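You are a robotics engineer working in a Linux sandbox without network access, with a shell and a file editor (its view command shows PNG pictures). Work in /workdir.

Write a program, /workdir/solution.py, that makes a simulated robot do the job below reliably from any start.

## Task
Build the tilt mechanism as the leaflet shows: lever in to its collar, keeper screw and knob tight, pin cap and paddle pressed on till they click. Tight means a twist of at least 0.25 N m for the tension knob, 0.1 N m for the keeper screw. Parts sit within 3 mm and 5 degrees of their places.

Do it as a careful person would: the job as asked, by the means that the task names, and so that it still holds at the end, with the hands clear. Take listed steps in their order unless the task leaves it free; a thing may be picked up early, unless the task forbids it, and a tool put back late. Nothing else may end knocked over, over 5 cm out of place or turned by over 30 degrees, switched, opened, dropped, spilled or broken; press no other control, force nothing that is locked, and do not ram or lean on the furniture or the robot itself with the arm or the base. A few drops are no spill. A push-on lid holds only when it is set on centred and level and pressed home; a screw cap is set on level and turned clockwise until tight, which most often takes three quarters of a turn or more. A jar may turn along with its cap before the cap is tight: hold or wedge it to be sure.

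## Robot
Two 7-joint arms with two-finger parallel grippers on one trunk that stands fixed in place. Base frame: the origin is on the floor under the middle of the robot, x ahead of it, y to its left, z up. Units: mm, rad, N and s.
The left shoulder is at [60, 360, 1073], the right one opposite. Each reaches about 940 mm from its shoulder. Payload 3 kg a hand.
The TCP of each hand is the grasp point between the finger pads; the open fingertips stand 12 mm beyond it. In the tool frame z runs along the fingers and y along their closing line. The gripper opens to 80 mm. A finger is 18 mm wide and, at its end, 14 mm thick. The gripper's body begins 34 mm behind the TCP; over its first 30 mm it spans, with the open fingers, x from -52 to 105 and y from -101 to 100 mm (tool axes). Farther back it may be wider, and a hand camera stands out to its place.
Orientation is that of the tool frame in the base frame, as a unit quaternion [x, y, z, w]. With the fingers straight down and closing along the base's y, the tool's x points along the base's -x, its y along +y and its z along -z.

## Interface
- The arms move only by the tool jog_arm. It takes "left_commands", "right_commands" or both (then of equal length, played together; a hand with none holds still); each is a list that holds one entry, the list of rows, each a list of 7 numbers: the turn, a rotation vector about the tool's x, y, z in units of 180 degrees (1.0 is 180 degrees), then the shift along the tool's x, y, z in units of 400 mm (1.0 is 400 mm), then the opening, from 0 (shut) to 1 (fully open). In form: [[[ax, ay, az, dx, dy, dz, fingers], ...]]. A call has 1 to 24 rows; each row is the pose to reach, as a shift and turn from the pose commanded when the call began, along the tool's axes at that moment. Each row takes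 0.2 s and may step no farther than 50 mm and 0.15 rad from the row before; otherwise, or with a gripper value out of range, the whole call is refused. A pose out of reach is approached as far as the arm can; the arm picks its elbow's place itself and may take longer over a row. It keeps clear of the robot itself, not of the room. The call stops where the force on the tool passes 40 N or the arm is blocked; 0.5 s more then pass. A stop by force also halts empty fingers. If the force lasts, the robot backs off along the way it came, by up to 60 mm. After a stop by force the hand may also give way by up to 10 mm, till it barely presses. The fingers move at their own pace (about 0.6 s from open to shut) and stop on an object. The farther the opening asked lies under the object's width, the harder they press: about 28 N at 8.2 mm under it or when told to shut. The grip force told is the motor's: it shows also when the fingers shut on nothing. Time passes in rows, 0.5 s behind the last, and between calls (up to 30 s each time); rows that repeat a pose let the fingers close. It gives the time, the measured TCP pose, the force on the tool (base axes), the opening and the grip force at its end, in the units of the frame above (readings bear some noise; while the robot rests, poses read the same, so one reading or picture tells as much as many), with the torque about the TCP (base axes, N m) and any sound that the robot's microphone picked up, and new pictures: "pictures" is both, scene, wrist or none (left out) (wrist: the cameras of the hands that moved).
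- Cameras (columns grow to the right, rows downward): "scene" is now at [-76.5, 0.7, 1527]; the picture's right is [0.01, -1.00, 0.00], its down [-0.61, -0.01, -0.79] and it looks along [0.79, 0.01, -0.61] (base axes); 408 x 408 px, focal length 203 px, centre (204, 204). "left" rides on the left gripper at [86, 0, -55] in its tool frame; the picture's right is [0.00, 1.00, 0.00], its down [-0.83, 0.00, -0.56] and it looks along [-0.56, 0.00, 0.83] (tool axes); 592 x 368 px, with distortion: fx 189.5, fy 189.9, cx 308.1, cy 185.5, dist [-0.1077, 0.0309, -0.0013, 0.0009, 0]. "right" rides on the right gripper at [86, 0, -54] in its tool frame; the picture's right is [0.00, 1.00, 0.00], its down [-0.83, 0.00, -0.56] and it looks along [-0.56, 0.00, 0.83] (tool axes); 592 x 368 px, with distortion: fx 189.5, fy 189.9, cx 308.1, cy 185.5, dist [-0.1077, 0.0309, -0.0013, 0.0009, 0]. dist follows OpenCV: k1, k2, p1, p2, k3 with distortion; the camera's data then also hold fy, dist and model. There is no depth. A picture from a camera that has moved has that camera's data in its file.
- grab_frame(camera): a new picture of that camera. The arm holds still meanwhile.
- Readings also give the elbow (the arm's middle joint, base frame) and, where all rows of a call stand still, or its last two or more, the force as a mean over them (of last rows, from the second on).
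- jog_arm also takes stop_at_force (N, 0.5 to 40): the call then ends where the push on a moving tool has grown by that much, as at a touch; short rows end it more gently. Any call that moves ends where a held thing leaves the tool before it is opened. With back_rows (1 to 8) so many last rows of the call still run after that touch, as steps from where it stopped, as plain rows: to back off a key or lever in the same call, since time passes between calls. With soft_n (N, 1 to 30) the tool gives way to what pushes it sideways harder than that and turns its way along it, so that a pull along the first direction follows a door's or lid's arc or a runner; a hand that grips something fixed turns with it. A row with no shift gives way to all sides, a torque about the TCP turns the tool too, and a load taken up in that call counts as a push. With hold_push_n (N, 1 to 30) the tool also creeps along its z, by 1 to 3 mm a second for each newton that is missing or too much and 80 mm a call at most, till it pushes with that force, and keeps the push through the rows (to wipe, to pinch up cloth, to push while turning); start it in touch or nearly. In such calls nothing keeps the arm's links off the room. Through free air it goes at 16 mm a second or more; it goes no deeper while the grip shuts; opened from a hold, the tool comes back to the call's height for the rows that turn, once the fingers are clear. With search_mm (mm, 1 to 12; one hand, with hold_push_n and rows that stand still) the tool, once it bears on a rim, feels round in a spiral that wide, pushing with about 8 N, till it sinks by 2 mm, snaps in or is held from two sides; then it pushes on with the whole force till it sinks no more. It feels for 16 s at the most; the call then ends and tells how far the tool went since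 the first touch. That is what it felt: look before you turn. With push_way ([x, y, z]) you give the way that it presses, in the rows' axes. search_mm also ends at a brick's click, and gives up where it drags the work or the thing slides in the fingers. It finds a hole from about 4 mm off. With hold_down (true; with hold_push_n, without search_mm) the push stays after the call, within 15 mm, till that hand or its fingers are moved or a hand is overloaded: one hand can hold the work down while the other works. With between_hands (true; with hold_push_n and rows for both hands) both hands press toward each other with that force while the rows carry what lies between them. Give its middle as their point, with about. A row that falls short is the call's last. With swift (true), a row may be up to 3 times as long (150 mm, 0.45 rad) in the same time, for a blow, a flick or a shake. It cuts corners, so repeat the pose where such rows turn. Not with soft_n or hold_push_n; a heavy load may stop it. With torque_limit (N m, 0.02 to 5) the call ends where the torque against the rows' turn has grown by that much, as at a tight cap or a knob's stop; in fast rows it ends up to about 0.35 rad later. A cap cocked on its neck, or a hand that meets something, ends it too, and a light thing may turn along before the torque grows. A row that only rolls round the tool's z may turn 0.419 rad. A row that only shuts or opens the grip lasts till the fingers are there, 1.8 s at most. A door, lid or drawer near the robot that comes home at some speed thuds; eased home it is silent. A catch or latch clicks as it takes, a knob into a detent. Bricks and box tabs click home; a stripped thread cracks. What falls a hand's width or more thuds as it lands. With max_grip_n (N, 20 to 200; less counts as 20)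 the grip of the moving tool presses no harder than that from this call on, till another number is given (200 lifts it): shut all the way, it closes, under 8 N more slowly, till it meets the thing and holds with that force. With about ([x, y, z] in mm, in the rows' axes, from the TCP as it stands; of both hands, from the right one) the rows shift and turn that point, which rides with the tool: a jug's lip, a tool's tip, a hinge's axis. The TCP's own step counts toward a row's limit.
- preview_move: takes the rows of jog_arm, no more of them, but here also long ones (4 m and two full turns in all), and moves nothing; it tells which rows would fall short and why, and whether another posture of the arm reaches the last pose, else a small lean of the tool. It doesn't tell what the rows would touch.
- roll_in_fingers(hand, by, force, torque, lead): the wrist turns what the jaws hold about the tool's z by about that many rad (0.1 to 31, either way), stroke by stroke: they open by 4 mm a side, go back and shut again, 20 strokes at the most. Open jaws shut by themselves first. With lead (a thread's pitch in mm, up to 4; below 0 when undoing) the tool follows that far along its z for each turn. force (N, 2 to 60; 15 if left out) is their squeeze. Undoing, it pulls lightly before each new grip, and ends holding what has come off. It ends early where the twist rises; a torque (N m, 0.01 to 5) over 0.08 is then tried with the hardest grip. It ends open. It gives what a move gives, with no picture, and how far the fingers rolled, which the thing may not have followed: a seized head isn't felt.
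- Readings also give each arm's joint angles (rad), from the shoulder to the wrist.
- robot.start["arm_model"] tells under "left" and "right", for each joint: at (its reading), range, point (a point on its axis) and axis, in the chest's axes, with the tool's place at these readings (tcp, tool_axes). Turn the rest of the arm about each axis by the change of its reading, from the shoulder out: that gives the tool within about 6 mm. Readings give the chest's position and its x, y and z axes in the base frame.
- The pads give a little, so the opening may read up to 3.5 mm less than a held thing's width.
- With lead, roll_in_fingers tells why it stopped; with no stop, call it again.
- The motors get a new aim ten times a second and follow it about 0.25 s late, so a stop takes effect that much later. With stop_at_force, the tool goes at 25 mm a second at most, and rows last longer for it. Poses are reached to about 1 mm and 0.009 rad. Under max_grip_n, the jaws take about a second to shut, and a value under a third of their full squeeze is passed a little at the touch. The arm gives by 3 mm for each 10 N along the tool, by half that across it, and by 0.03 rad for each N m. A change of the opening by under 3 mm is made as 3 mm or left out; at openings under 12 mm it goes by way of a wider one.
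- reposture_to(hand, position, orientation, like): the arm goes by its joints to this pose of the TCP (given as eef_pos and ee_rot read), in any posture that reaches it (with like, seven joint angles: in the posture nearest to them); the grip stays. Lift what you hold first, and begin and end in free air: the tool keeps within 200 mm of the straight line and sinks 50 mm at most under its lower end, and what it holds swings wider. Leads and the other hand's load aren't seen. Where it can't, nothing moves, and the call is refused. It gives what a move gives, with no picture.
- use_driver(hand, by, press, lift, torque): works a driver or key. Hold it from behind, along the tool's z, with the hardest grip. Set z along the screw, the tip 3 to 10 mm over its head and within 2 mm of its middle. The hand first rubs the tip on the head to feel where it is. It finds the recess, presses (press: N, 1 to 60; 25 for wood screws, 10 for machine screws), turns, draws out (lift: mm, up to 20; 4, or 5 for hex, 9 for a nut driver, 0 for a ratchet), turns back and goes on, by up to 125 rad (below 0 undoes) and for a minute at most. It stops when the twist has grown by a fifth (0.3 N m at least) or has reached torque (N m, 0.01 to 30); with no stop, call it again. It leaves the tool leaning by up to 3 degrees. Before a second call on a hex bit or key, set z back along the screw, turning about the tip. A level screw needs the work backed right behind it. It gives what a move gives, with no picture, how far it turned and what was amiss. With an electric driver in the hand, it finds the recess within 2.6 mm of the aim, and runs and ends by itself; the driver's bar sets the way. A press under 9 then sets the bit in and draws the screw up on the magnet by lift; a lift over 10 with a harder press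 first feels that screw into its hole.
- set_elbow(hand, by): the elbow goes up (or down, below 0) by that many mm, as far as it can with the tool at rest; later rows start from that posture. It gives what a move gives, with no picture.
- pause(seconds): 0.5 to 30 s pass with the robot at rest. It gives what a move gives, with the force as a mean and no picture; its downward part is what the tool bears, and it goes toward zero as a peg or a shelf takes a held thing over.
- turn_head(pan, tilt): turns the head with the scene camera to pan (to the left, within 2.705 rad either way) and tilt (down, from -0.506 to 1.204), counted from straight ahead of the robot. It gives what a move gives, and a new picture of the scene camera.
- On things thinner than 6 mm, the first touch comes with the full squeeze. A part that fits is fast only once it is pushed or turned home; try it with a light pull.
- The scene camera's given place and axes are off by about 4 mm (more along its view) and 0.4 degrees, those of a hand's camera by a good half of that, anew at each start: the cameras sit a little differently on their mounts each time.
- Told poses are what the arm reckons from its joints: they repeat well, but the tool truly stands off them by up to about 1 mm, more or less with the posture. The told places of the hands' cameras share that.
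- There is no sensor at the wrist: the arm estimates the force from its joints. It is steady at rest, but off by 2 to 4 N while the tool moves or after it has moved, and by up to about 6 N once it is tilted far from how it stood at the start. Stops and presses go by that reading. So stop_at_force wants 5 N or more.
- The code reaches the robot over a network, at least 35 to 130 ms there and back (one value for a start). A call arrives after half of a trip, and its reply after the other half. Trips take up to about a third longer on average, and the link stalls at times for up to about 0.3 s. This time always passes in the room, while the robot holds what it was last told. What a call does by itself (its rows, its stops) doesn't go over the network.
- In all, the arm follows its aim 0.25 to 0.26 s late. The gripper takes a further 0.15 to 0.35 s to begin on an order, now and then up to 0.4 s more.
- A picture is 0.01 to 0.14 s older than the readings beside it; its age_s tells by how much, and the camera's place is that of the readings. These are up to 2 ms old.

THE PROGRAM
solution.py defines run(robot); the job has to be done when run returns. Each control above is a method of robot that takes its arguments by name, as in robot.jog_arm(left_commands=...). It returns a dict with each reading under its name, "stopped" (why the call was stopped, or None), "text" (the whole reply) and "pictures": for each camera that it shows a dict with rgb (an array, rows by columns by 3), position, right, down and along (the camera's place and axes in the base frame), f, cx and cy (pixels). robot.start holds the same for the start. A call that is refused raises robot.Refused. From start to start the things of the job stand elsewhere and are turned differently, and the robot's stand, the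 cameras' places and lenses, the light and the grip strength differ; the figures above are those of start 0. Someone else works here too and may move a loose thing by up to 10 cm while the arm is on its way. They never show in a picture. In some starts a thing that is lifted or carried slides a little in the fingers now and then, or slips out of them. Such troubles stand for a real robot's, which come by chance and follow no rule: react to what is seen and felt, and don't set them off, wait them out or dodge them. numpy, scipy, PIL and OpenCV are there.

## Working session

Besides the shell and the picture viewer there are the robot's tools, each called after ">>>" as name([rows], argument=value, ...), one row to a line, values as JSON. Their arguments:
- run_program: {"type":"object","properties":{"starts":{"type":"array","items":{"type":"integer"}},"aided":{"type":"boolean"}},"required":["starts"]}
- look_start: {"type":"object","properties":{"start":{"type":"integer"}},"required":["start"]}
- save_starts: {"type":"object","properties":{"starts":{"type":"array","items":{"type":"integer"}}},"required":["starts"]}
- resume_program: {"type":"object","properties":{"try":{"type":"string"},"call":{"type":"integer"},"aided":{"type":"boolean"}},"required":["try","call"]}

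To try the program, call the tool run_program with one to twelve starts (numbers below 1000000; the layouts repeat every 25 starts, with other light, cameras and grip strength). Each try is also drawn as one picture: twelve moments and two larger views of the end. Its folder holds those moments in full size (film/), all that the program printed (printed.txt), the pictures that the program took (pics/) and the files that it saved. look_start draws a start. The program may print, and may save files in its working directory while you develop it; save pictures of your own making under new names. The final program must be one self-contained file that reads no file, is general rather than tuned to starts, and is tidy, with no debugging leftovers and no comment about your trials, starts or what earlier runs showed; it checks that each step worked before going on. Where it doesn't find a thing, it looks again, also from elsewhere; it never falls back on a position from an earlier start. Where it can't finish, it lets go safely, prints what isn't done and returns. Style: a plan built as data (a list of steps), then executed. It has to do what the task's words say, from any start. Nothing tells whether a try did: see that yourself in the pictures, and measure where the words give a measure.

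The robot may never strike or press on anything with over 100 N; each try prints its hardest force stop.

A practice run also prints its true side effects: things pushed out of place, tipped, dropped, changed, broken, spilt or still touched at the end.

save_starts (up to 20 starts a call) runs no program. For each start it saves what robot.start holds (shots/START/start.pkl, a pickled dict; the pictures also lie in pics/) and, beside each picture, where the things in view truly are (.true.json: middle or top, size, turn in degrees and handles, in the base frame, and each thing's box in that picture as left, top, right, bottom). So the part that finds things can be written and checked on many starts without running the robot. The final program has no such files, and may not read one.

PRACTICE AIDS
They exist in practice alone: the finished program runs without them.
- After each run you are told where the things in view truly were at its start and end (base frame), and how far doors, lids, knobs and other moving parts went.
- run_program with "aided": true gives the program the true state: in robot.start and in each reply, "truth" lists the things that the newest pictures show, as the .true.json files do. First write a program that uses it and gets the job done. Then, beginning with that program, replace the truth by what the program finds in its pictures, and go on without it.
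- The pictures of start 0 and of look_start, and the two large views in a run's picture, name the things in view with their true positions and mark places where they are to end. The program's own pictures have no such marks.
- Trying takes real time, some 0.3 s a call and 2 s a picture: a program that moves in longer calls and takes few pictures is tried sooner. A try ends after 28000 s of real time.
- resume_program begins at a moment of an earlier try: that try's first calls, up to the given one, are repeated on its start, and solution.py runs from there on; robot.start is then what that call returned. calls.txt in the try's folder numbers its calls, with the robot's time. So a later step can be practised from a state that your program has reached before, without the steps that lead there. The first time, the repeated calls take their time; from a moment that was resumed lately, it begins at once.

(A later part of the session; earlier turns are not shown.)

```bash
cd /workdir; cat src/d_hand.py src/e_bench.py
```

```text
# ---------------------------------------------------------------- arms

class Arm:
    """The kinematics of one arm, for many postures at once."""

    def __init__(self, model, chest):
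        self.at, self.limits = np.array(model["at"]), np.array(model["range"])
        self.limits[3, 0] = max(self.limits[3, 0], 0.5)
        self.axes, self.points = unit(model["axis"]) @ chest[:3, :3].T, apply(chest, model["point"])
        self.tool = chest @ rigid(np.transpose(model["tool_axes"]), model["tcp"])
        self.cross = np.array([np.cross(np.eye(3), axis) for axis in self.axes])

    def forward(self, joints):
        """The tool's poses, and the joints' axes and points."""
        n = len(joints)
        rotation, origin = np.tile(np.eye(3), (n, 1, 1)), np.zeros((n, 3))
        axes, points = np.zeros((n, 7, 3)), np.zeros((n, 7, 3))
        for j, k in enumerate(self.cross):
            t = (joints[:, j] - self.at[j])[:, None, None]
            axes[:, j], points[:, j] = rotation @ self.axes[j], rotation @ self.points[j] + origin
            rotation = rotation @ (np.eye(3) + np.sin(t) * k + (1 - np.cos(t)) * (k @ k))
            origin = points[:, j] - rotation @ self.points[j]
        poses = np.tile(np.eye(4), (n, 1, 1))
        poses[:, :3, :3], poses[:, :3, 3] = rotation, origin
        return poses @ self.tool, axes, points

    def solve(self, goals, seeds, rounds=30):
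        """Joint angles for the goals, found from the seeds, and whether each goal is reached."""
        joints = np.array(np.broadcast_to(seeds, (len(goals), 7)), float)
        low, high = self.limits[:, 0] + 0.04, self.limits[:, 1] - 0.04
        for _ in range(rounds):
            poses, axes, points = self.forward(joints)
            error = np.c_[(goals[:, :3, 3] - poses[:, :3, 3]) / 300,
                          np.radians(rotvec(goals[:, :3, :3] @ poses[:, :3, :3].transpose(0, 2, 1)))]
            if norm(error).max() < 1e-3:
                break
            jacobian = np.concatenate([np.cross(axes, poses[:, None, :3, 3] - points) / 300, axes], 2).transpose(0, 2, 1)
            ease = np.tile([1, 1, 0.35, 1, 1, 1, 1], (len(goals), 1))
            for _ in range(2):
                eased = (jacobian * ease[:, None]).transpose(0, 2, 1)
                step = (eased @ np.linalg.solve(jacobian @ eased + 1e-3 * np.eye(6), error[..., None]))[..., 0]
                ease = ease * ~(((joints <= low) & (step < 0)) | ((joints >= high) & (step > 0)))
            step *= np.minimum(1, 0.4 / np.maximum(np.abs(step).max(1), 1e-9))[:, None]
            joints = np.clip(joints + step, low, high)
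        return joints, norm(error) < 4e-3

    def links(self, joints):
        """Points along the forearm and the wrist of each posture; the arm is about 60 mm thick around them."""
        points = self.forward(joints)[2]
        return np.stack([points[:, 3] + share * (points[:, 4] - points[:, 3]) for share in np.linspace(0.2, 1, 7)], 1)

    def awkward(self, joints):
        room = np.minimum(joints - self.limits[:, 0], self.limits[:, 1] - joints)
        cost = (np.maximum(1 - room / 0.45, 0) ** 2).sum(1) * 4 + np.maximum(np.abs(joints[:, 2]) - 0.3, 0) * 2
        return cost + 0.1 * np.abs(joints[:, 6]) + 0.2 * np.abs(joints[:, 4]) + 0.4 * np.maximum(1.4 - joints[:, 3], 0)

    def strain(self, goals):
        """For each goal how awkward its easiest posture is (infinite if there is none), and that posture."""
        goals = np.array(goals)
        seeds = [(0.2, 0.4, 0.1, 1.6, 0, 1.1, roll) for roll in (0.4, -2.2)]
        joints, reached = self.solve(np.concatenate([goals] * len(seeds)), np.repeat(seeds, len(goals), 0))
        cost = np.where(reached, self.awkward(joints), np.inf).reshape(len(seeds), -1)
        return cost.min(0), joints.reshape(len(seeds), -1, 7)[cost.argmin(0), np.arange(len(goals))]


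class Hand:
    """One arm's gripper and camera, and the plain motions."""

    shapes = {}

    def __init__(self, robot, name):
        self.robot, self.name, self.side = robot, name, 1 if name == "left" else -1
        chest = rigid(np.transpose(robot.start["chest axes"]), robot.start["chest position"])
        self.arm = Arm(robot.start["arm_model"][name], chest)
        self.mount, self.wood = np.zeros(6), np.array([185.0, 157, 117])
        self.other = None
        self.held = self.move = self.grip = None  # the part in the fingers, the move planned for it, and the grip as measured
        self.lost = False  # whether the robot has told of a loss since the fingers last moved
        self.sounds, self.barred = [], []  # barred: poses that the hand failed to get to
        self.read(robot.start)
        self.aim, self.asked = self.pose, min(self.opening, 80)  # what the robot was last told
        self.doubt = np.zeros(2)  # the variance of the aim's place and turn, in units of that of one reading
        self.lens = inv(self.pose) @ camera_pose(robot.start["pictures"][name])

    def read(self, reply):
        self.pose = rigid(Rotation.from_quat(reply[self.name + "_ee_rot"]).as_matrix(), reply[self.name + "_eef_pos"])
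        self.opening, self.joints = reply[self.name + "_opening"], np.array(reply[self.name + "_joint angles"])
        self.force, self.moment = np.array(reply[self.name + "_force"]), np.array(reply[self.name + "_moment"])

    def call(self, control, **arguments):
        try:
            reply = getattr(self.robot, control)(**arguments)
        except self.robot.Refused as refusal:
            raise Trouble(f"the robot refused a call: {refusal}") from refusal
        self.read(reply)
        self.other.read(reply)
        self.lost |= "left the tool" in (reply["stopped"] or "")
        self.sounds += [line for line in reply["text"].splitlines() if line.startswith("heard")]
        return reply

    def work(self, control, **arguments):
        """Calls one of the controls that move the hand by themselves."""
        reply = self.call(control, hand=self.name, **arguments)
        self.aim, self.doubt = self.pose, np.ones(2)
        return reply

    def shape(self, opening=None):
        key = int(round(self.opening if opening is None else opening))
        if key not in self.shapes:
            self.shapes[key] = gripper_shape(key)
            self.shapes[key].front = copy.copy(self.shapes[key])
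            self.shapes[key].front.solids = self.shapes[key].solids[:5]
        return self.shapes[key]

    def look(self):
        picture = self.robot.grab_frame(camera=self.name)["pictures"][self.name]
        self.pose = camera_pose(picture) @ inv(self.lens)
        return Shot(picture, self)

    def rows(self, poses, openings=None, partner=None, **options):
        """Runs through the poses, one a row, till they are done or a call is stopped. partner: the other hand's."""
        jobs = [(self, poses, openings or [self.asked] * len(poses))]
        jobs += [(self.other, partner, [self.other.asked] * len(poses))] if partner else []
        for first in range(0, len(poses), 24):
            commands, last = {}, min(first + 24, len(poses)) - 1
            for hand, goals, widths in jobs:
                steps = [inv(hand.aim) @ goal for goal in goals[first:last + 1]]
                rows = [[*(rotvec(step) / 180), *(step[:3, 3] / 400), np.clip(width / 80, 0, 1)]
                        for step, width in zip(steps, widths[first:])]
                commands[hand.name + "_commands"] = [np.array(rows).tolist()]
            reply = self.call("jog_arm", **commands, **options)
            row = re.search(r"row (\d+)", reply["stopped"] or "")
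            for hand, goals, widths in jobs:
                hand.asked = widths[last]
                hand.track([hand.aim, *goals[first:last + 1]][:int(row[1]) + 1 if row else None], reply["stopped"])
            if reply["stopped"] or self.short_of(poses[last]):
                break
        return reply

    def track(self, poses, stopped):
        """Rows count from the commanded pose, which is not told: reckons it from the rows run and the readings."""
        a, b = poses[-2:]
        way, moved = b[:3, 3] - a[:3, 3], apart(poses[0], b)
        self.aim = blend(a, b, np.clip((self.pose - a)[:3, 3] @ way / (way @ way + 0.01), -3, 1)) if stopped else b
        self.doubt += (bool(stopped) + self.doubt[1] * (moved / 100) ** 2 + 0.02, 0.002)
        if self.short_of(self.aim) or norm(rotvec(inv(self.aim) @ self.pose)) > 1.5 + 3 * norm(self.moment):
            self.aim, self.doubt = self.pose, np.ones(2)
        elif moved > 2 and norm(self.force) < 4.5:
            gain = self.doubt / (self.doubt + 1)
            place = blend(self.aim, self.pose, gain[0])[:3, 3]
            self.aim, self.doubt = blend(self.aim, self.pose, gain[1]), self.doubt * (1 - gain)
            self.aim[:3, 3] = place

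    def route(self, goals, step=40, degrees=7.5, start=None):
        """Rows along straight lines through the goals."""
        poses, last = [], self.aim if start is None else start
        for goal in goals:
            n = max(norm(goal[:3, 3] - last[:3, 3]) / step, norm(rotvec(inv(last) @ goal)) / degrees) - 1e-6
            poses += [blend(last, goal, share) for share in np.linspace(0, 1, int(np.ceil(n)) + 1)[1:]]
            last = goal
        return poses

    def sweep(self, start, goal, joints):
        """Rows along a straight line, the wrist rolling the way that its joints allow; the last joints, or None."""
        leaning = swing(start[:3, 2], goal[:3, 2])
        lean, roll = rotvec(leaning), heading(inv(leaning @ start) @ goal)
        rolls = np.array([roll, roll - 360 * np.sign(roll)])

        def between(roll, share):
            pose = turn(lean, norm(lean) * share) @ start @ turn(Z, roll * share)
            pose[:3, 3] = start[:3, 3] + share * (goal[:3, 3] - start[:3, 3])
            return pose

        cost, misses = np.abs(rolls) / 360, np.zeros(2)
        for share in np.linspace(0, 1, 9):
            joints, reached = self.arm.solve(np.array([between(r, share) for r in rolls]), joints, 14)
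            cost, misses = cost + self.arm.awkward(joints) * (1 if share == 1 else 0.3), misses + ~reached
        best = (cost + 20 * misses).argmin()
        n = int(max(norm(goal[:3, 3] - start[:3, 3]) / 30, (norm(lean) + abs(rolls[best])) / 8)) + 1
        return [between(rolls[best], share) for share in np.linspace(0, 1, n + 1)[1:]], None if misses[best] else joints[best]

    def line(self, *goals, step=40, rest=0, **options):
        return self.rows(self.route(goals, step) + [goals[-1]] * rest or [goals[-1]], **options)

    def miss(self, goal):
        return apart(self.pose, goal)

    def short_of(self, goal):
        """Whether the tool is farther from the goal than the arm's give explains."""
        return self.miss(goal) > 5 + 0.5 * norm(self.force)

    def feel(self, *goals, force=6, step=2):
        """Goes slowly through the goals; tells whether a touch or a loss stopped it."""
        return bool(self.line(*goals, step=step, stop_at_force=force)["stopped"])

    def fingers(self, opening):
        if abs(min(opening, 80) - self.asked) > 0.5:
            self.lost = False
            self.rows([self.aim] * 3, [min(opening, 80)] * 3)

    def bears(self, grip):
        """Whether the load is still there, with the opening that the grip should have."""
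        return not self.lost and max(grip.width - grip.doubt - 4.5, 0.8) < self.opening < grip.width + 3


# ---------------------------------------------------------------- the bench: where things are, and the ways between them

class Bench:
    """What is known of the table, and motions that keep clear of it."""

    def __init__(self, robot):
        self.hands = self.left, self.right = Hand(robot, "left"), Hand(robot, "right")
        self.left.other, self.right.other = self.right, self.left
        self.poses = {}  # the board and the loose things
        self.mounted = {}  # the parts on the plate, in its frame
        self.missing = {}  # where parts that are being looked for were last; the hands still keep clear of there
        self.rivals = {}  # other places at which the survey saw something like a part
        self.watcher = None  # the hand that last measured the plate
        self.driver_home = None  # where the screwdriver lay, while it is in use
        self.screw_tight = False

    @property
    def board(self):
        return self.poses["board"]

    def hand_for(self, name):
        return getattr(self, PARTS[name].hand)

    def pose(self, name):
        for hand in self.hands:
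            if hand.held == name:
                return hand.pose @ inv(hand.grip.pose)
        return self.poses["plate"] @ self.mounted[name] if name in self.mounted else self.poses[name]

    def middle(self, name):
        return apply(self.pose(name), SHAPES[name].middle)

    def seat(self, name):
        if name == "paddle":
            return self.pose("lever") @ inv(SEATS["lever"]) @ SEATS[name]
        return self.poses["plate"] @ SEATS[name]

    def things(self, *but):
        names = [*self.poses, *self.mounted, *(hand.held for hand in self.hands if hand.held)]
        return [(SHAPES[name], self.pose(name)) for name in names if name not in but]

    def points(self, *but):
        ghosts = [(SHAPES[name], pose) for name, pose in self.missing.items()]
        return np.vstack([apply(pose, shape.cloud) for shape, pose in self.things(*but) + ghosts])

    def cloud(self, hand, *but):
        """Points on everything that the hand must not meet."""
        other = hand.other
        arm = other.arm.links(other.joints[None])[0][:, None] + 75 * unit(np.indices((3, 3, 3)).reshape(3, -1).T - 1)
        return np.vstack([self.points(hand.held, *but), apply(other.pose, other.shape().cloud), arm.reshape(-1, 3)])

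    def headroom(self, shape, pose):
        corners = apply(pose, shape.corners)
        return (corners[:, 2] - floor(self.board, corners, 1.5)).min()

    def room(self, hand, tool, cloud):
        """The room around a hand and its load."""
        bodies = [(hand.shape(), tool)] + ([(SHAPES[hand.held], tool @ inv(hand.grip.pose))] if hand.held else [])
        return min(min(gap(*body, cloud), self.headroom(*body)) for body in bodies)

    def rate(self, hand, ways, opening, cloud, costs=0, tight=1.0):
        """The index and the cost of the best of several ways, each a list of poses of the tool."""
        shape, best, least = hand.shape(min(opening, 80)), None, np.inf
        costs = np.zeros(len(ways)) + costs
        open_ways = [i for i, way in enumerate(ways) if all(self.headroom(shape, tool) > 0.3 for tool in way)]
        if not open_ways:
            return best, least
        strain, joints = hand.arm.strain([ways[i][end] for end in (0, -1) for i in open_ways])
        costs = costs[open_ways] + strain.reshape(2, -1).max(0)
        costs += [3 * sum(apart(tool, pose) < 10 for pose in hand.barred for tool in ways[i]) for i in open_ways]
        links = hand.arm.links(joints[:len(open_ways)])
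        for k in np.argsort(costs):
            if costs[k] - 0.3 >= least:
                break
            over = links[k][links[k][:, 0] > 460]
            if (over[:, 2] < BOARD + 75).any() or norm(cloud[::3, None] - links[k][-3:]).min() < 75:
                continue
            gaps = []
            for tool in ways[open_ways[k]]:
                gaps.append(gap(shape, tool, cloud))
                if gaps[-1] < tight:
                    break
            cost = costs[k] + 4 / (min(gaps) + 1) - 0.01 * np.mean(gaps) if min(gaps) >= tight else np.inf
            if cost < least:
                best, least = open_ways[k], cost
        return best, least

    def path(self, hand, start, goal, joints, cloud):
        """Rows that rise as far as is needed to pass over things, and the last joints; None if there is no way."""
        ends = [(pose[:3, 3], self.room(hand, pose, cloud) - 1.5) for pose in (start, goal)]
        wanted = lambda pose: min(20, *(room + 0.1 * norm(pose[:3, 3] - end) for end, room in ends))
        needed = lambda pose: min(6, *(room + 0.03 * norm(pose[:3, 3] - end) - 1 for end, room in ends))
        raised = lambda pose, z: shift(0, 0, max(z - pose[2, 3], 0)) @ pose
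        least = min(start[2, 3], goal[2, 3])
        if not hand.held and norm(goal[:2, 3] - start[:2, 3]) > 60:
            least = max(least, OVERHEAD + 15)
        best, most = None, -np.inf
        for back, z in itertools.product((0, 60), least + np.arange(0, 330, 22)):
            away, near = start @ shift(0, 0, -back), goal @ shift(0, 0, -back)
            across, last = hand.sweep(raised(away, z), raised(near, z), joints)
            if last is None:
                continue
            poses = hand.route([away, raised(away, z)], 20, start=start) + across + hand.route([near, goal], 20, start=across[-1])
            spare = np.inf
            for pose in poses:
                room = self.room(hand, pose, cloud)
                spare = min(spare, room - wanted(pose)) if room >= needed(pose) else -np.inf
                if spare <= most + 1:
                    break
            else:
                best, most = (poses, last), spare
            if most >= -1:
                break
        return best

    def follow(self, hand, poses, cloud):
        """Runs through rows: quickly in the open, and slowly and by feel where they near something."""
        low = lambda pose: apply(pose, hand.shape().corners)[:, 2].min() < OVERHEAD
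        rooms = [self.room(hand, pose, cloud) for pose in [hand.aim, *poses]]
        close = [min(before, after) < 18 or (low(b) and b[2, 3] < a[2, 3] - 1)
                 for before, after, a, b in zip(rooms, rooms[1:], [hand.aim, *poses], poses)]
        for careful, run in itertools.groupby(zip(close, poses), key=lambda pair: pair[0]):
            rows = [pose for _, pose in run]
            reply = hand.rows(rows, **({"stop_at_force": min(11 + 0.7 * norm(hand.force), 26)} if careful else {}))
            if reply["stopped"] or hand.short_of(rows[-1]):
                hand.barred.append(poses[-1])
                raise Trouble(f"the {hand.name} hand did not get through: {reply['stopped'] or 'out of reach'}")

    def journey(self, hand, goal, cloud):
        """The rows to the goal, if need be by way of a step aside or of an easy posture."""
        direct = self.path(hand, hand.aim, goal, hand.joints, cloud)
        if direct:
            return direct[0]
        easy = [shift(620, self.board[1, 3] + 260 * hand.side, 1000) @ turn(Z, roll) @ DOWN for roll in (0, 90, -90)]
        for via in [shift(step) @ hand.aim for step in (-100 * X, 100 * Z)] + easy:
            first = self.path(hand, hand.aim, via, hand.joints, cloud)
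            second = first and self.path(hand, via, goal, first[1], cloud)
            if second:
                return first[0] + second[0]
        hand.barred.append(goal)
        raise Trouble(f"the {hand.name} hand has no free way")

    def travel(self, hand, goal, opening=None):
        """Goes to the goal and ends there with the given opening."""
        opening, cloud = hand.asked if opening is None else opening, self.cloud(hand)
        hand.fingers(min(hand.asked, opening))
        self.follow(hand, self.journey(hand, goal, cloud), cloud)
        hand.fingers(opening)

    def park(self, hand):
        if hand.held in (None, DRIVER) and hand.miss(parked(hand)) > 20:
            self.travel(hand, parked(hand))


OVERHEAD = BOARD + 86  # no loose thing reaches above this


def parked(hand):
    return shift(470, 420 * hand.side, 1040) @ DOWN


def gap(shape, pose, cloud):
    """The room between a shape and the cloud, up to 40 mm."""
    near = apply(inv(pose), cloud)
    near = near[((near > shape.corners.min(0) - 40) & (near < shape.corners.max(0) + 40)).all(1)]
    return min(shape.distance(near).min(), 40) if len(near) else 40
```

```bash
cd /workdir; cat src/f_sight.py src/g_moves.py
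```

```text
# ---------------------------------------------------------------- looking

def view(bench, hand, points, distance, earlier=(), *unhidden, steep=False):
    """A picture of the points from a free side on which little hides them, and on which no earlier one was taken."""
    bench.park(hand.other)
    target, points = (points.min(0) + points.max(0)) / 2, points[::len(points) // 40 + 1]
    blockers = [(shape, inv(pose)) for shape, pose in bench.things(*unhidden)]
    tools, costs = [], []
    for azimuth, tilt, farther in itertools.product(range(-120, 121, 20), (0, -11, -22, 12), (1, 1.17, 1.35)):
        tool = turn(Z, azimuth) @ turn(Y, tilt) @ DOWN
        camera = tool @ hand.lens
        eye = target - unit(camera[:3, 2] - 0.45 * steep * camera[:3, 1]) * distance * farther
        hidden = np.any([shape.hides(apply(back, points), apply(back, eye), 0) for shape, back in blockers], 0)
        repeats = sum(ramp(angle(camera[:3, 2], shot.camera[:3, 2]), 35, 15) for shot in earlier)
        tools.append(shift(eye - camera[:3, 3]) @ tool)
        costs.append(8 * hidden.mean() + 5 * repeats + abs(tilt) / 30 + 3 * (farther - 1) + apart(tools[-1], hand.aim) / 200)
    best, _ = bench.rate(hand, [[tool] for tool in tools], 80, bench.cloud(hand), costs, 15)
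    if best is None:
        raise Trouble(f"the {hand.name} hand has no place to look from")
    bench.travel(hand, tools[best], 80)
    return hand.look()


def views(bench, hand, name, pose, count, earlier=()):
    """Pictures of a part from several sides; the loose screw shows best from close above."""
    shots, steep = list(earlier), name == "screw" and name not in bench.mounted
    distance = 105 if steep else 125 + 0.45 * SHAPES[name].size.max()
    for _ in range(count):
        shots.append(view(bench, hand, apply(pose, SHAPES[name].cloud), distance, shots, name, steep=steep))
    return shots


def looker(bench, name, point):
    """The hand to look at a point with: the part's own, unless the point lies well on the other side."""
    hand = bench.hand_for(name)
    return hand if (point[1] - bench.board[1, 3]) * hand.side > -120 else hand.other


def levelled(bench, name, pose):
    """The pose set flat on the board or the table, if it is nearly so."""
    axis, middle = pose[:3, 2], apply(pose, SHAPES[name].middle)
    for slope, _ in PARTS[name].rests:
        level = unit(axis * (1, 1, 0) + 1e-6 * X) * np.cos(np.radians(slope)) + Z * np.sin(np.radians(slope))
        flat = about(pose, middle, swing(axis, level))
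        for height in (BOARD, TABLE):
            if angle(axis, level) < 6 and abs(grounded(name, flat, height) - flat)[2, 3] < 2.5:
                return grounded(name, flat, height)
    return pose


def open_end(bench, shots, pose):
    """The loose cap's pose, turned over if its hole shows at the other end."""
    ends = [pose, pose @ shift(0, 0, SHAPES["cap"].size[2]) @ turn(X, 180)]
    facing = lambda shot, i: unit(ends[i][:3, 3] - shot.camera[:3, 3]) @ ends[i][:3, 2]
    while True:
        shot, i = max(itertools.product(shots, (0, 1)), key=lambda pair: facing(*pair))
        if facing(shot, i) > 0.45 or len(shots) > 4:
            return ends[i if find_ring(shot, ends[i], 6, 2)[0] > 0.3 else 1 - i]
        shots = views(bench, shot.hand, "cap", pose, 1, shots)


def confirm(bench, name, pose):
    """Looks closely at where a loose part is thought to be, and notes its pose if it is there."""
    middle = apply(pose, SHAPES[name].middle)
    shots = views(bench, looker(bench, name, middle), name, pose, 3 if name == "screw" else 2)
    evidence = Evidence(shots, bench.board, bench.things(name))
    fits = [evidence.examine(name, pose)]
    if fits[0].support < 0.4:
        fits += evidence.search(name, middle, 20 + 0.6 * SHAPES[name].size.max())
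    found = max(fits, key=lambda f: f.support)
    if found.support > 0.21:
        bench.poses[name] = levelled(bench, name, open_end(bench, shots, found.pose) if name == "cap" else found.pose)
        bench.missing.pop(name, None)
        bench.rivals.pop(name, None)
    return name in bench.poses


def locate(bench, name):
    """Makes sure where a loose part lies: looks where it was last seen, then around there, then all over the table."""
    if name in bench.poses:
        bench.missing[name] = bench.poses.pop(name)
    last = bench.missing.get(name)
    if last is not None and any(confirm(bench, name, pose) for pose in [last, *bench.rivals.get(name, ())]):
        return
    start = apply(bench.board, (0, 400 * bench.hand_for(name).side, 0)) if last is None else apply(last, SHAPES[name].middle)
    centres = sorted(apply(bench.board, list(itertools.product((-120, 70), range(-450, 451, 180), [0]))), key=lambda c: norm(c - start))
    patch = np.array(list(itertools.product((-60, 0, 60), (-60, 0, 60), [5])))
    for centre in [start * (1, 1, 0) + BOARD * Z] + centres:
        shots = []
        for _ in range(2):
            shots.append(view(bench, looker(bench, name, centre), centre + patch, 200, shots))
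        fits = Evidence(shots, bench.board, bench.things()).search(name, centre, 120 + SHAPES[name].size.max() / 2)
        for found in distinct(name, fits)[:2]:
            if found.support > 0.2 and confirm(bench, name, found.pose):
                return
    raise Trouble(f"the {name} is not to be found")


def distinct(name, fits):
    """The fits that are not at the place of a better one."""
    middles = [apply(found.pose, SHAPES[name].middle) for found in fits]
    return [found for i, found in enumerate(fits) if all(norm(middles[i] - other) > 20 for other in middles[:i])]


def fit_plate(bench, pose, shots, slack, reaches):
    """Fits the plate, with what is on it, near the pose."""
    blockers = bench.things("plate", *bench.mounted) + [(SHAPES[name], pose @ seat) for name, seat in bench.mounted.items()]
    found = fit(SHAPES["plate"], pose, shots, (slack, slack, 1, 0, 0, slack / 2), reaches, blockers, pose)
    found.pose = grounded("plate", found.pose, BOARD)
    return found


def sight_plate(bench, hand, shots=()):
    """Measures the plate anew; if it is not where it was, looks for it around there."""
    plate = bench.poses["plate"]
    shots = list(shots) or views(bench, hand, "plate", plate, 1)
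    found = fit_plate(bench, plate, shots, 2, (4, 3, 2, 1.5))
    if found.support < 0.3:
        shots = views(bench, hand, "plate", plate, 2, shots)
        evidence = Evidence(shots, bench.board, bench.things("plate", *bench.mounted))
        poses = [plate] + [found.pose for found in evidence.search("plate", plate[:3, 3], 260)]
        found = max((fit_plate(bench, pose, shots, 6, (8, 6, 4, 3, 2, 1.5)) for pose in poses), key=lambda f: f.support)
        if found.support < 0.22:
            raise Trouble("the plate is not to be found")
    bench.poses["plate"], bench.watcher = found.pose, hand


def check_load(bench, hand, shot):
    """Measures how the part lies in the fingers."""
    name = hand.held
    pose, blockers = bench.pose(name), bench.things(name)
    if name == "screw":
        contrast, centre = find_ring(shot, pose @ shift(0, 0, 14.6), 3.6, 5.2)
        pose = pose @ shift(centre * (contrast > 0 and not hand.grip.rough))
    elif name == DRIVER:
        pose = fit(SHAPES[name], pose, [shot], (1, 0.3, 1.5, 0.3, 0.3, 0.1), (6, 4, 3, 2, 1.5), blockers, hand.pose).pose
    else:  # it may have slid down between the pads
        down = unit(hand.pose[:3, 1] * hand.pose[2, 1] - Z)
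        fits = [fit(SHAPES[name], shift(slid * down) @ pose, [shot], (1, 0.1, 0.5, 0.2, 0.4, 0.2), blockers=blockers, axes=hand.pose)
                for slid in (0, 3, 6, 9)]
        pose = fits[np.argmax([max(fits[0].support, 0.19), *(np.array([f.support for f in fits[1:]]) * (0.8, 0.72, 0.65))])].pose
    hand.grip = replace(hand.grip, pose=inv(pose) @ hand.pose)


def seated(bench, name, shots):
    """The pose of a part if the shots show it where it was put on the plate, else None."""
    put = bench.pose(name)
    if name == "screw":  # it shows best by filling the dark hole in the keeper
        hole = bench.poses["plate"] @ shift(*SCREW_HOLE, 59.5)
        return put if max(find_ring(shot, hole, 5.5, 1.8)[0] for shot in shots) < 0.55 else None
    found = fit(SHAPES[name], put, shots, (2, 2, 2, 2, 2, 2), (5, 4, 3, 2, 1.5), bench.things(name))
    off = norm(apply(found.pose, SHAPES[name].middle) - bench.middle(name))
    return found.pose if found.support > PARTS[name].plain and off < 3.5 and angle(found.pose[:3, 2], put[:3, 2]) < 9 else None


def check_seat(bench, hand, name):
    """Looks whether a part is where it was put on the plate, and returns its pose there; if not, it counts as loose."""
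    shots = []
    for count in (1 + (name == "cap"), 1, 1):  # from one side, a cap that has fallen right down looks seated
        shots = views(bench, hand, name, bench.pose(name), count, shots)
        sight_plate(bench, hand, shots)
        pose = seated(bench, name, shots)
        if pose is not None:
            return inv(bench.poses["plate"]) @ pose
    bench.poses[name] = bench.pose(name)
    del bench.mounted[name]
    raise Trouble(f"the {name} is not in its seat")


def survey(bench):
    """Looks over the table with both hands, and finds the board and the parts."""
    shots = []
    for hand, places in ((bench.left, ((630, 170), (740, 200), (750, 440), (630, 460))),
                         (bench.right, ((630, -70), (740, -100), (750, -340), (630, -360)))):
        hand.fingers(80)
        own = [hand.look()]
        for x, y in places:
            hand.line(shift(x, y, 925) @ turn(Y, 12 * (x > 700)) @ DOWN)
            own.append(hand.look())
        hand.line(parked(hand))
        find_pads(hand, own[:3])
        calibrate(hand, own)
        shots += own
    board = find_board(shots)
    if board.support < 0.15:
        raise Trouble("the parts board is not to be found")
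    bench.poses = {"board": board.pose, "surroundings": board.pose}
    ground = apply(board.pose, list(itertools.product(range(-160, 161, 10), range(-430, 431, 10), [0])))
    for hand in bench.hands:
        colours = [shot.sample(shot.smooth, shot.project(ground[shot.sees(ground)])) for shot in shots if shot.hand is hand]
        hand.wood = np.median(np.vstack(colours), 0)
    for least, name in itertools.product((0.33, 0.15), PARTS):
        if name not in bench.poses:
            found, *others = distinct(name, Evidence(shots, bench.board, bench.things()).search(name, bench.board[:3, 3], 999))
            if found.support > least:
                bench.poses[name] = levelled(bench, name, found.pose)
                bench.rivals[name] = [other.pose for other in others[:3] if other.support > 0.75 * found.support]


def calibrate_cameras(bench):
    for hand in bench.hands[::-1]:
        shots = views(bench, hand, "plate", bench.poses["plate"], 4)
        sight_plate(bench, hand, shots)
        bench.poses["plate"] = grounded("plate", calibrate(hand, shots, bench.poses["plate"]), BOARD)


# ---------------------------------------------------------------- choosing grips, picking up and setting down

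@dataclass
class Place:
    """Where a part is taken or let go."""
    pose: np.ndarray
    shifts: np.ndarray  # from that pose to where the part comes from, in the base frame
    play: float  # how much wider than the part the fingers stand
    rated: dict = field(default_factory=dict)


@dataclass
class Move:
    cost: float
    hand: Hand
    name: str
    grip: Grip
    source: np.ndarray  # the part's pose, turned as the grip wants it
    target: Place


def on_floor(pose):
    return Place(pose, np.outer((0, 20, 50), Z), 12)


def in_seat(bench, name):
    seat, way = bench.seat(name), np.array(PARTS[name].way, float)
    return Place(seat, np.linspace(way[-1], way[0], 3) @ seat[:3, :3].T, 8)


def slid(tool, step):
    """The tool moved by as much of the step as lets the open fingers slide past what is between them."""
    return shift(step - tool[:3, 1] * (tool[:3, 1] @ step)) @ tool


def access(bench, hand, name, grip, place, cloud):
    """The cost of having a part in the grip at the place, and its pose there with the best of its turns."""
    if (hand, grip) not in place.rated:
        poses = [place.pose @ spin for spin in PARTS[name].turns]
        ways = [[slid(pose @ grip.pose, step) for step in place.shifts] for pose in poses]
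        ways = [[way[0], way[0] @ shift(0, 0, -40), *way[1:]] for way in ways]
        best, cost = bench.rate(hand, ways, grip.width + place.play, cloud)
        place.rated[hand, grip] = cost, None if best is None else poses[best]
    return place.rated[hand, grip]


def transfer(bench, hands, name, source, target, rough, gone=()):
    """The cheapest move of a part from one place to another if the things named in gone were away, or None."""
    loose = bench.points(name, "plate", "board", *bench.mounted, *gone)
    if min(gap(SHAPES[name], shift(step) @ target.pose, loose) for step in target.shifts) < 2 and source.pose is not target.pose:
        return None
    cloud, best = bench.points(name, *gone), None
    for grip, hand in itertools.product(sorted(PARTS[name].grips, key=lambda g: g.cost), hands):
        if (best and best.cost < grip.cost + 1.5) or (grip.rough and not rough):
            continue
        cost = grip.cost
        for place in sorted((source, target), key=lambda p: -len(p.rated)):
            cost += access(bench, hand, name, grip, place, cloud)[0] if cost < np.inf else 0
        if cost < (best.cost if best else np.inf):
            best = Move(cost, hand, name, grip, source.rated[hand, grip][1], target)
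    return best


def free_places(bench, name, way=0):
    """Poses in which a part can rest free and away from the work; roomy, near ones on its hand's side come first."""
    shape, rest = SHAPES[name], resting(name, *PARTS[name].rests[way])
    spots = apply(bench.board, list(itertools.product(range(-150, 61, 10), range(-550, 551, 10), [0])))
    spots[:, 2] = floor(bench.board, spots)
    cloud, radius = bench.points(name), np.ptp(apply(rest, shape.corners), axis=0)[:2].min() / 2
    room = np.minimum(cKDTree(cloud[:, :2]).query(spots[:, :2])[0], np.abs(beyond(bench.board, spots)) + 15) - radius
    across = np.maximum(-bench.hand_for(name).side * spots[:, 1] + spots[:, 0] - 760, 0)
    merit = np.minimum(room, 70) - 0.08 * norm(spots - bench.middle(name)) - 0.5 * across
    merit[(room < 24) | (norm(spots - (bench.board @ WORK)[:3, 3]) < 190 + radius)] = -np.inf
    for _ in range(6):
        if merit.max() == -np.inf:
            return
        spot = spots[merit.argmax()]
        merit[norm(spots - spot) < 60] = -np.inf
        for yaw in range(0, 360, 30):
            pose = shift(spot) @ turn(Z, yaw) @ rest
            if gap(shape, pose, cloud) > 15 and np.ptp(floor(bench.board, apply(pose, shape.corners), -4)) == 0:
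                yield yaw, pose


def stopover(bench, name, onward=None, gone=()):
    """A move of a part to a free place, from which its own hand gets it to the onward place; or None."""
    part, own, source = PARTS[name], bench.hand_for(name), on_floor(bench.poses[name])
    cloud, moves = bench.points(name, *gone), []
    for place, hands, rough in [(source, bench.hands, True)] + [(onward, [own], False)] * bool(onward):
        if all(access(bench, hand, name, grip, place, cloud)[0] == np.inf
               for hand in hands for grip in part.grips if rough or not grip.rough):
            return None
    way = int(part.rests[0] == UPRIGHT and source.pose[2, 2] < -0.7)  # from its head it is first laid on its side
    for tip, (yaw, pose) in itertools.product((0, 32, 45), free_places(bench, name, way)):
        if (moves and tip) or len(moves) > 5 or (yaw and not tip and part.spin < 180 and part.rests[way] == UPRIGHT):
            continue
        tipped = about(pose, apply(pose, SHAPES[name].middle), turn(pose[:3, 1], tip))
        target = on_floor(grounded(name, tipped, lowest(name, pose) + 0.22 * tip))
        move = transfer(bench, [own, own.other], name, source, target, True, gone)
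        second = move and transfer(bench, [own], name, on_floor(pose), onward or on_floor(pose), False, gone)
        if second:
            moves.append(replace(move, cost=move.cost + second.cost))
    return min(moves, key=lambda move: move.cost, default=None)


def pick(bench, move):
    """Looks once more from right above, takes the part and lifts it."""
    hand, name, grip = move.hand, move.name, move.grip
    bench.park(hand.other)
    bench.travel(hand, slid(move.source @ grip.pose, 50 * Z), grip.width + 12)
    found = Evidence([hand.look()], bench.board, bench.things(name)).refit(name, move.source)
    if found.support < 0.1:
        raise Trouble(f"the {name} is no longer where it was")
    bench.poses[name], tool = found.pose, found.pose @ grip.pose
    hand.feel(slid(tool, 40 * Z), slid(tool, 8 * Z), step=5)
    hand.feel(tool)
    arrived = norm(hand.pose[:3, 3] - tool[:3, 3]) < 2.5
    if arrived:
        hand.fingers(PARTS[name].squeeze)
    if not (arrived and hand.bears(grip)):
        hand.barred.append(tool)
        hand.fingers(grip.width + 12)
        hand.feel(slid(hand.aim, 50 * Z), force=12, step=5)
        raise Trouble(f"the {hand.name} hand did not get hold of the {name}")
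    x, _, z = (inv(tool) @ hand.pose)[:3, 3]
    hand.held, hand.move, hand.grip = name, replace(move, source=found.pose), replace(grip, pose=grip.pose @ shift(x, 0, z))
    del bench.poses[name]
    hand.line(shift(0, 0, 25) @ hand.aim, step=6)
    if not hand.bears(grip):
        raise Trouble(f"the {name} did not stay in the {hand.name} hand")


def approach(bench, hand, place):
    """Carries the load to where its way into the place begins; returns the turn that it has there."""
    cost, pose = access(bench, hand, hand.held, hand.move.grip, replace(place, rated={}), bench.cloud(hand))
    if cost == np.inf:
        raise Trouble(f"there is no room to place the {hand.held}")
    bench.travel(hand, shift(place.shifts[-1]) @ pose @ hand.grip.pose)
    return inv(place.pose) @ pose


def let_go(hand):
    hand.fingers(hand.grip.width + 8)
    hand.held = hand.grip = None
    hand.feel(hand.aim @ shift(0, 0, -45), force=12, step=5)


def set_down(bench, hand, place):
    name = hand.held
    spin = approach(bench, hand, replace(place, shifts=place.shifts[:2]))
    check_load(bench, hand, hand.look())
    hand.feel(shift(0, 0, -4) @ place.pose @ spin @ hand.grip.pose, force=10 if name == "plate" else 5)
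    bench.poses[name] = levelled(bench, name, grounded(name, bench.pose(name), lowest(name, place.pose)))
    let_go(hand)


def movable(bench, *but):
    return [name for name in ("stop", "housing", "cap", "spring", "sleeve", "knob", "keeper", "screw", "paddle")
            if name in bench.poses and name not in but]


def next_move(bench, name, target, hands, gone=()):
    """The move that takes a part to the target, else one that brings it to a better place first; or None."""
    pose = bench.poses[name]
    direct = target and transfer(bench, hands, name, on_floor(pose), replace(target, rated={}), False, gone)
    leans = PARTS[name].rests[0] == UPRIGHT and 6 < angle(pose[:3, 2], Z) < 45
    if direct and not leans:
        return direct
    return stopover(bench, name, target and replace(target, rated={}), gone) or direct


def fetch(bench, name, target=None, hands=(), waiting=()):
    """Takes a part in a grip that suits the target or, without one, some free place; returns the move.

    Where no grip does, the part or its neighbours are moved first.
    """
    for _ in range(6):
        locate(bench, name)
        move = next_move(bench, name, target, hands)
        if move:
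            pick(bench, move)
            if not target or move.target.pose is target.pose:
                return move
            set_down(bench, move.hand, move.target)
            continue
        ends = [bench.middle(name)] + ([target.pose[:3, 3]] if target else [])
        others = sorted(movable(bench, name, *waiting), key=lambda other: norm(bench.middle(other) - ends).min())[:4]
        blocker = next((other for i, other in enumerate(others) if next_move(bench, name, target, hands, others[:i + 1])), None)
        if not blocker:
            break
        set_aside(bench, blocker, (name, *waiting))
    raise Trouble(f"there is no way to take the {name}")


def set_aside(bench, name, waiting=()):
    move = fetch(bench, name, waiting=waiting)
    set_down(bench, move.hand, move.target)
```

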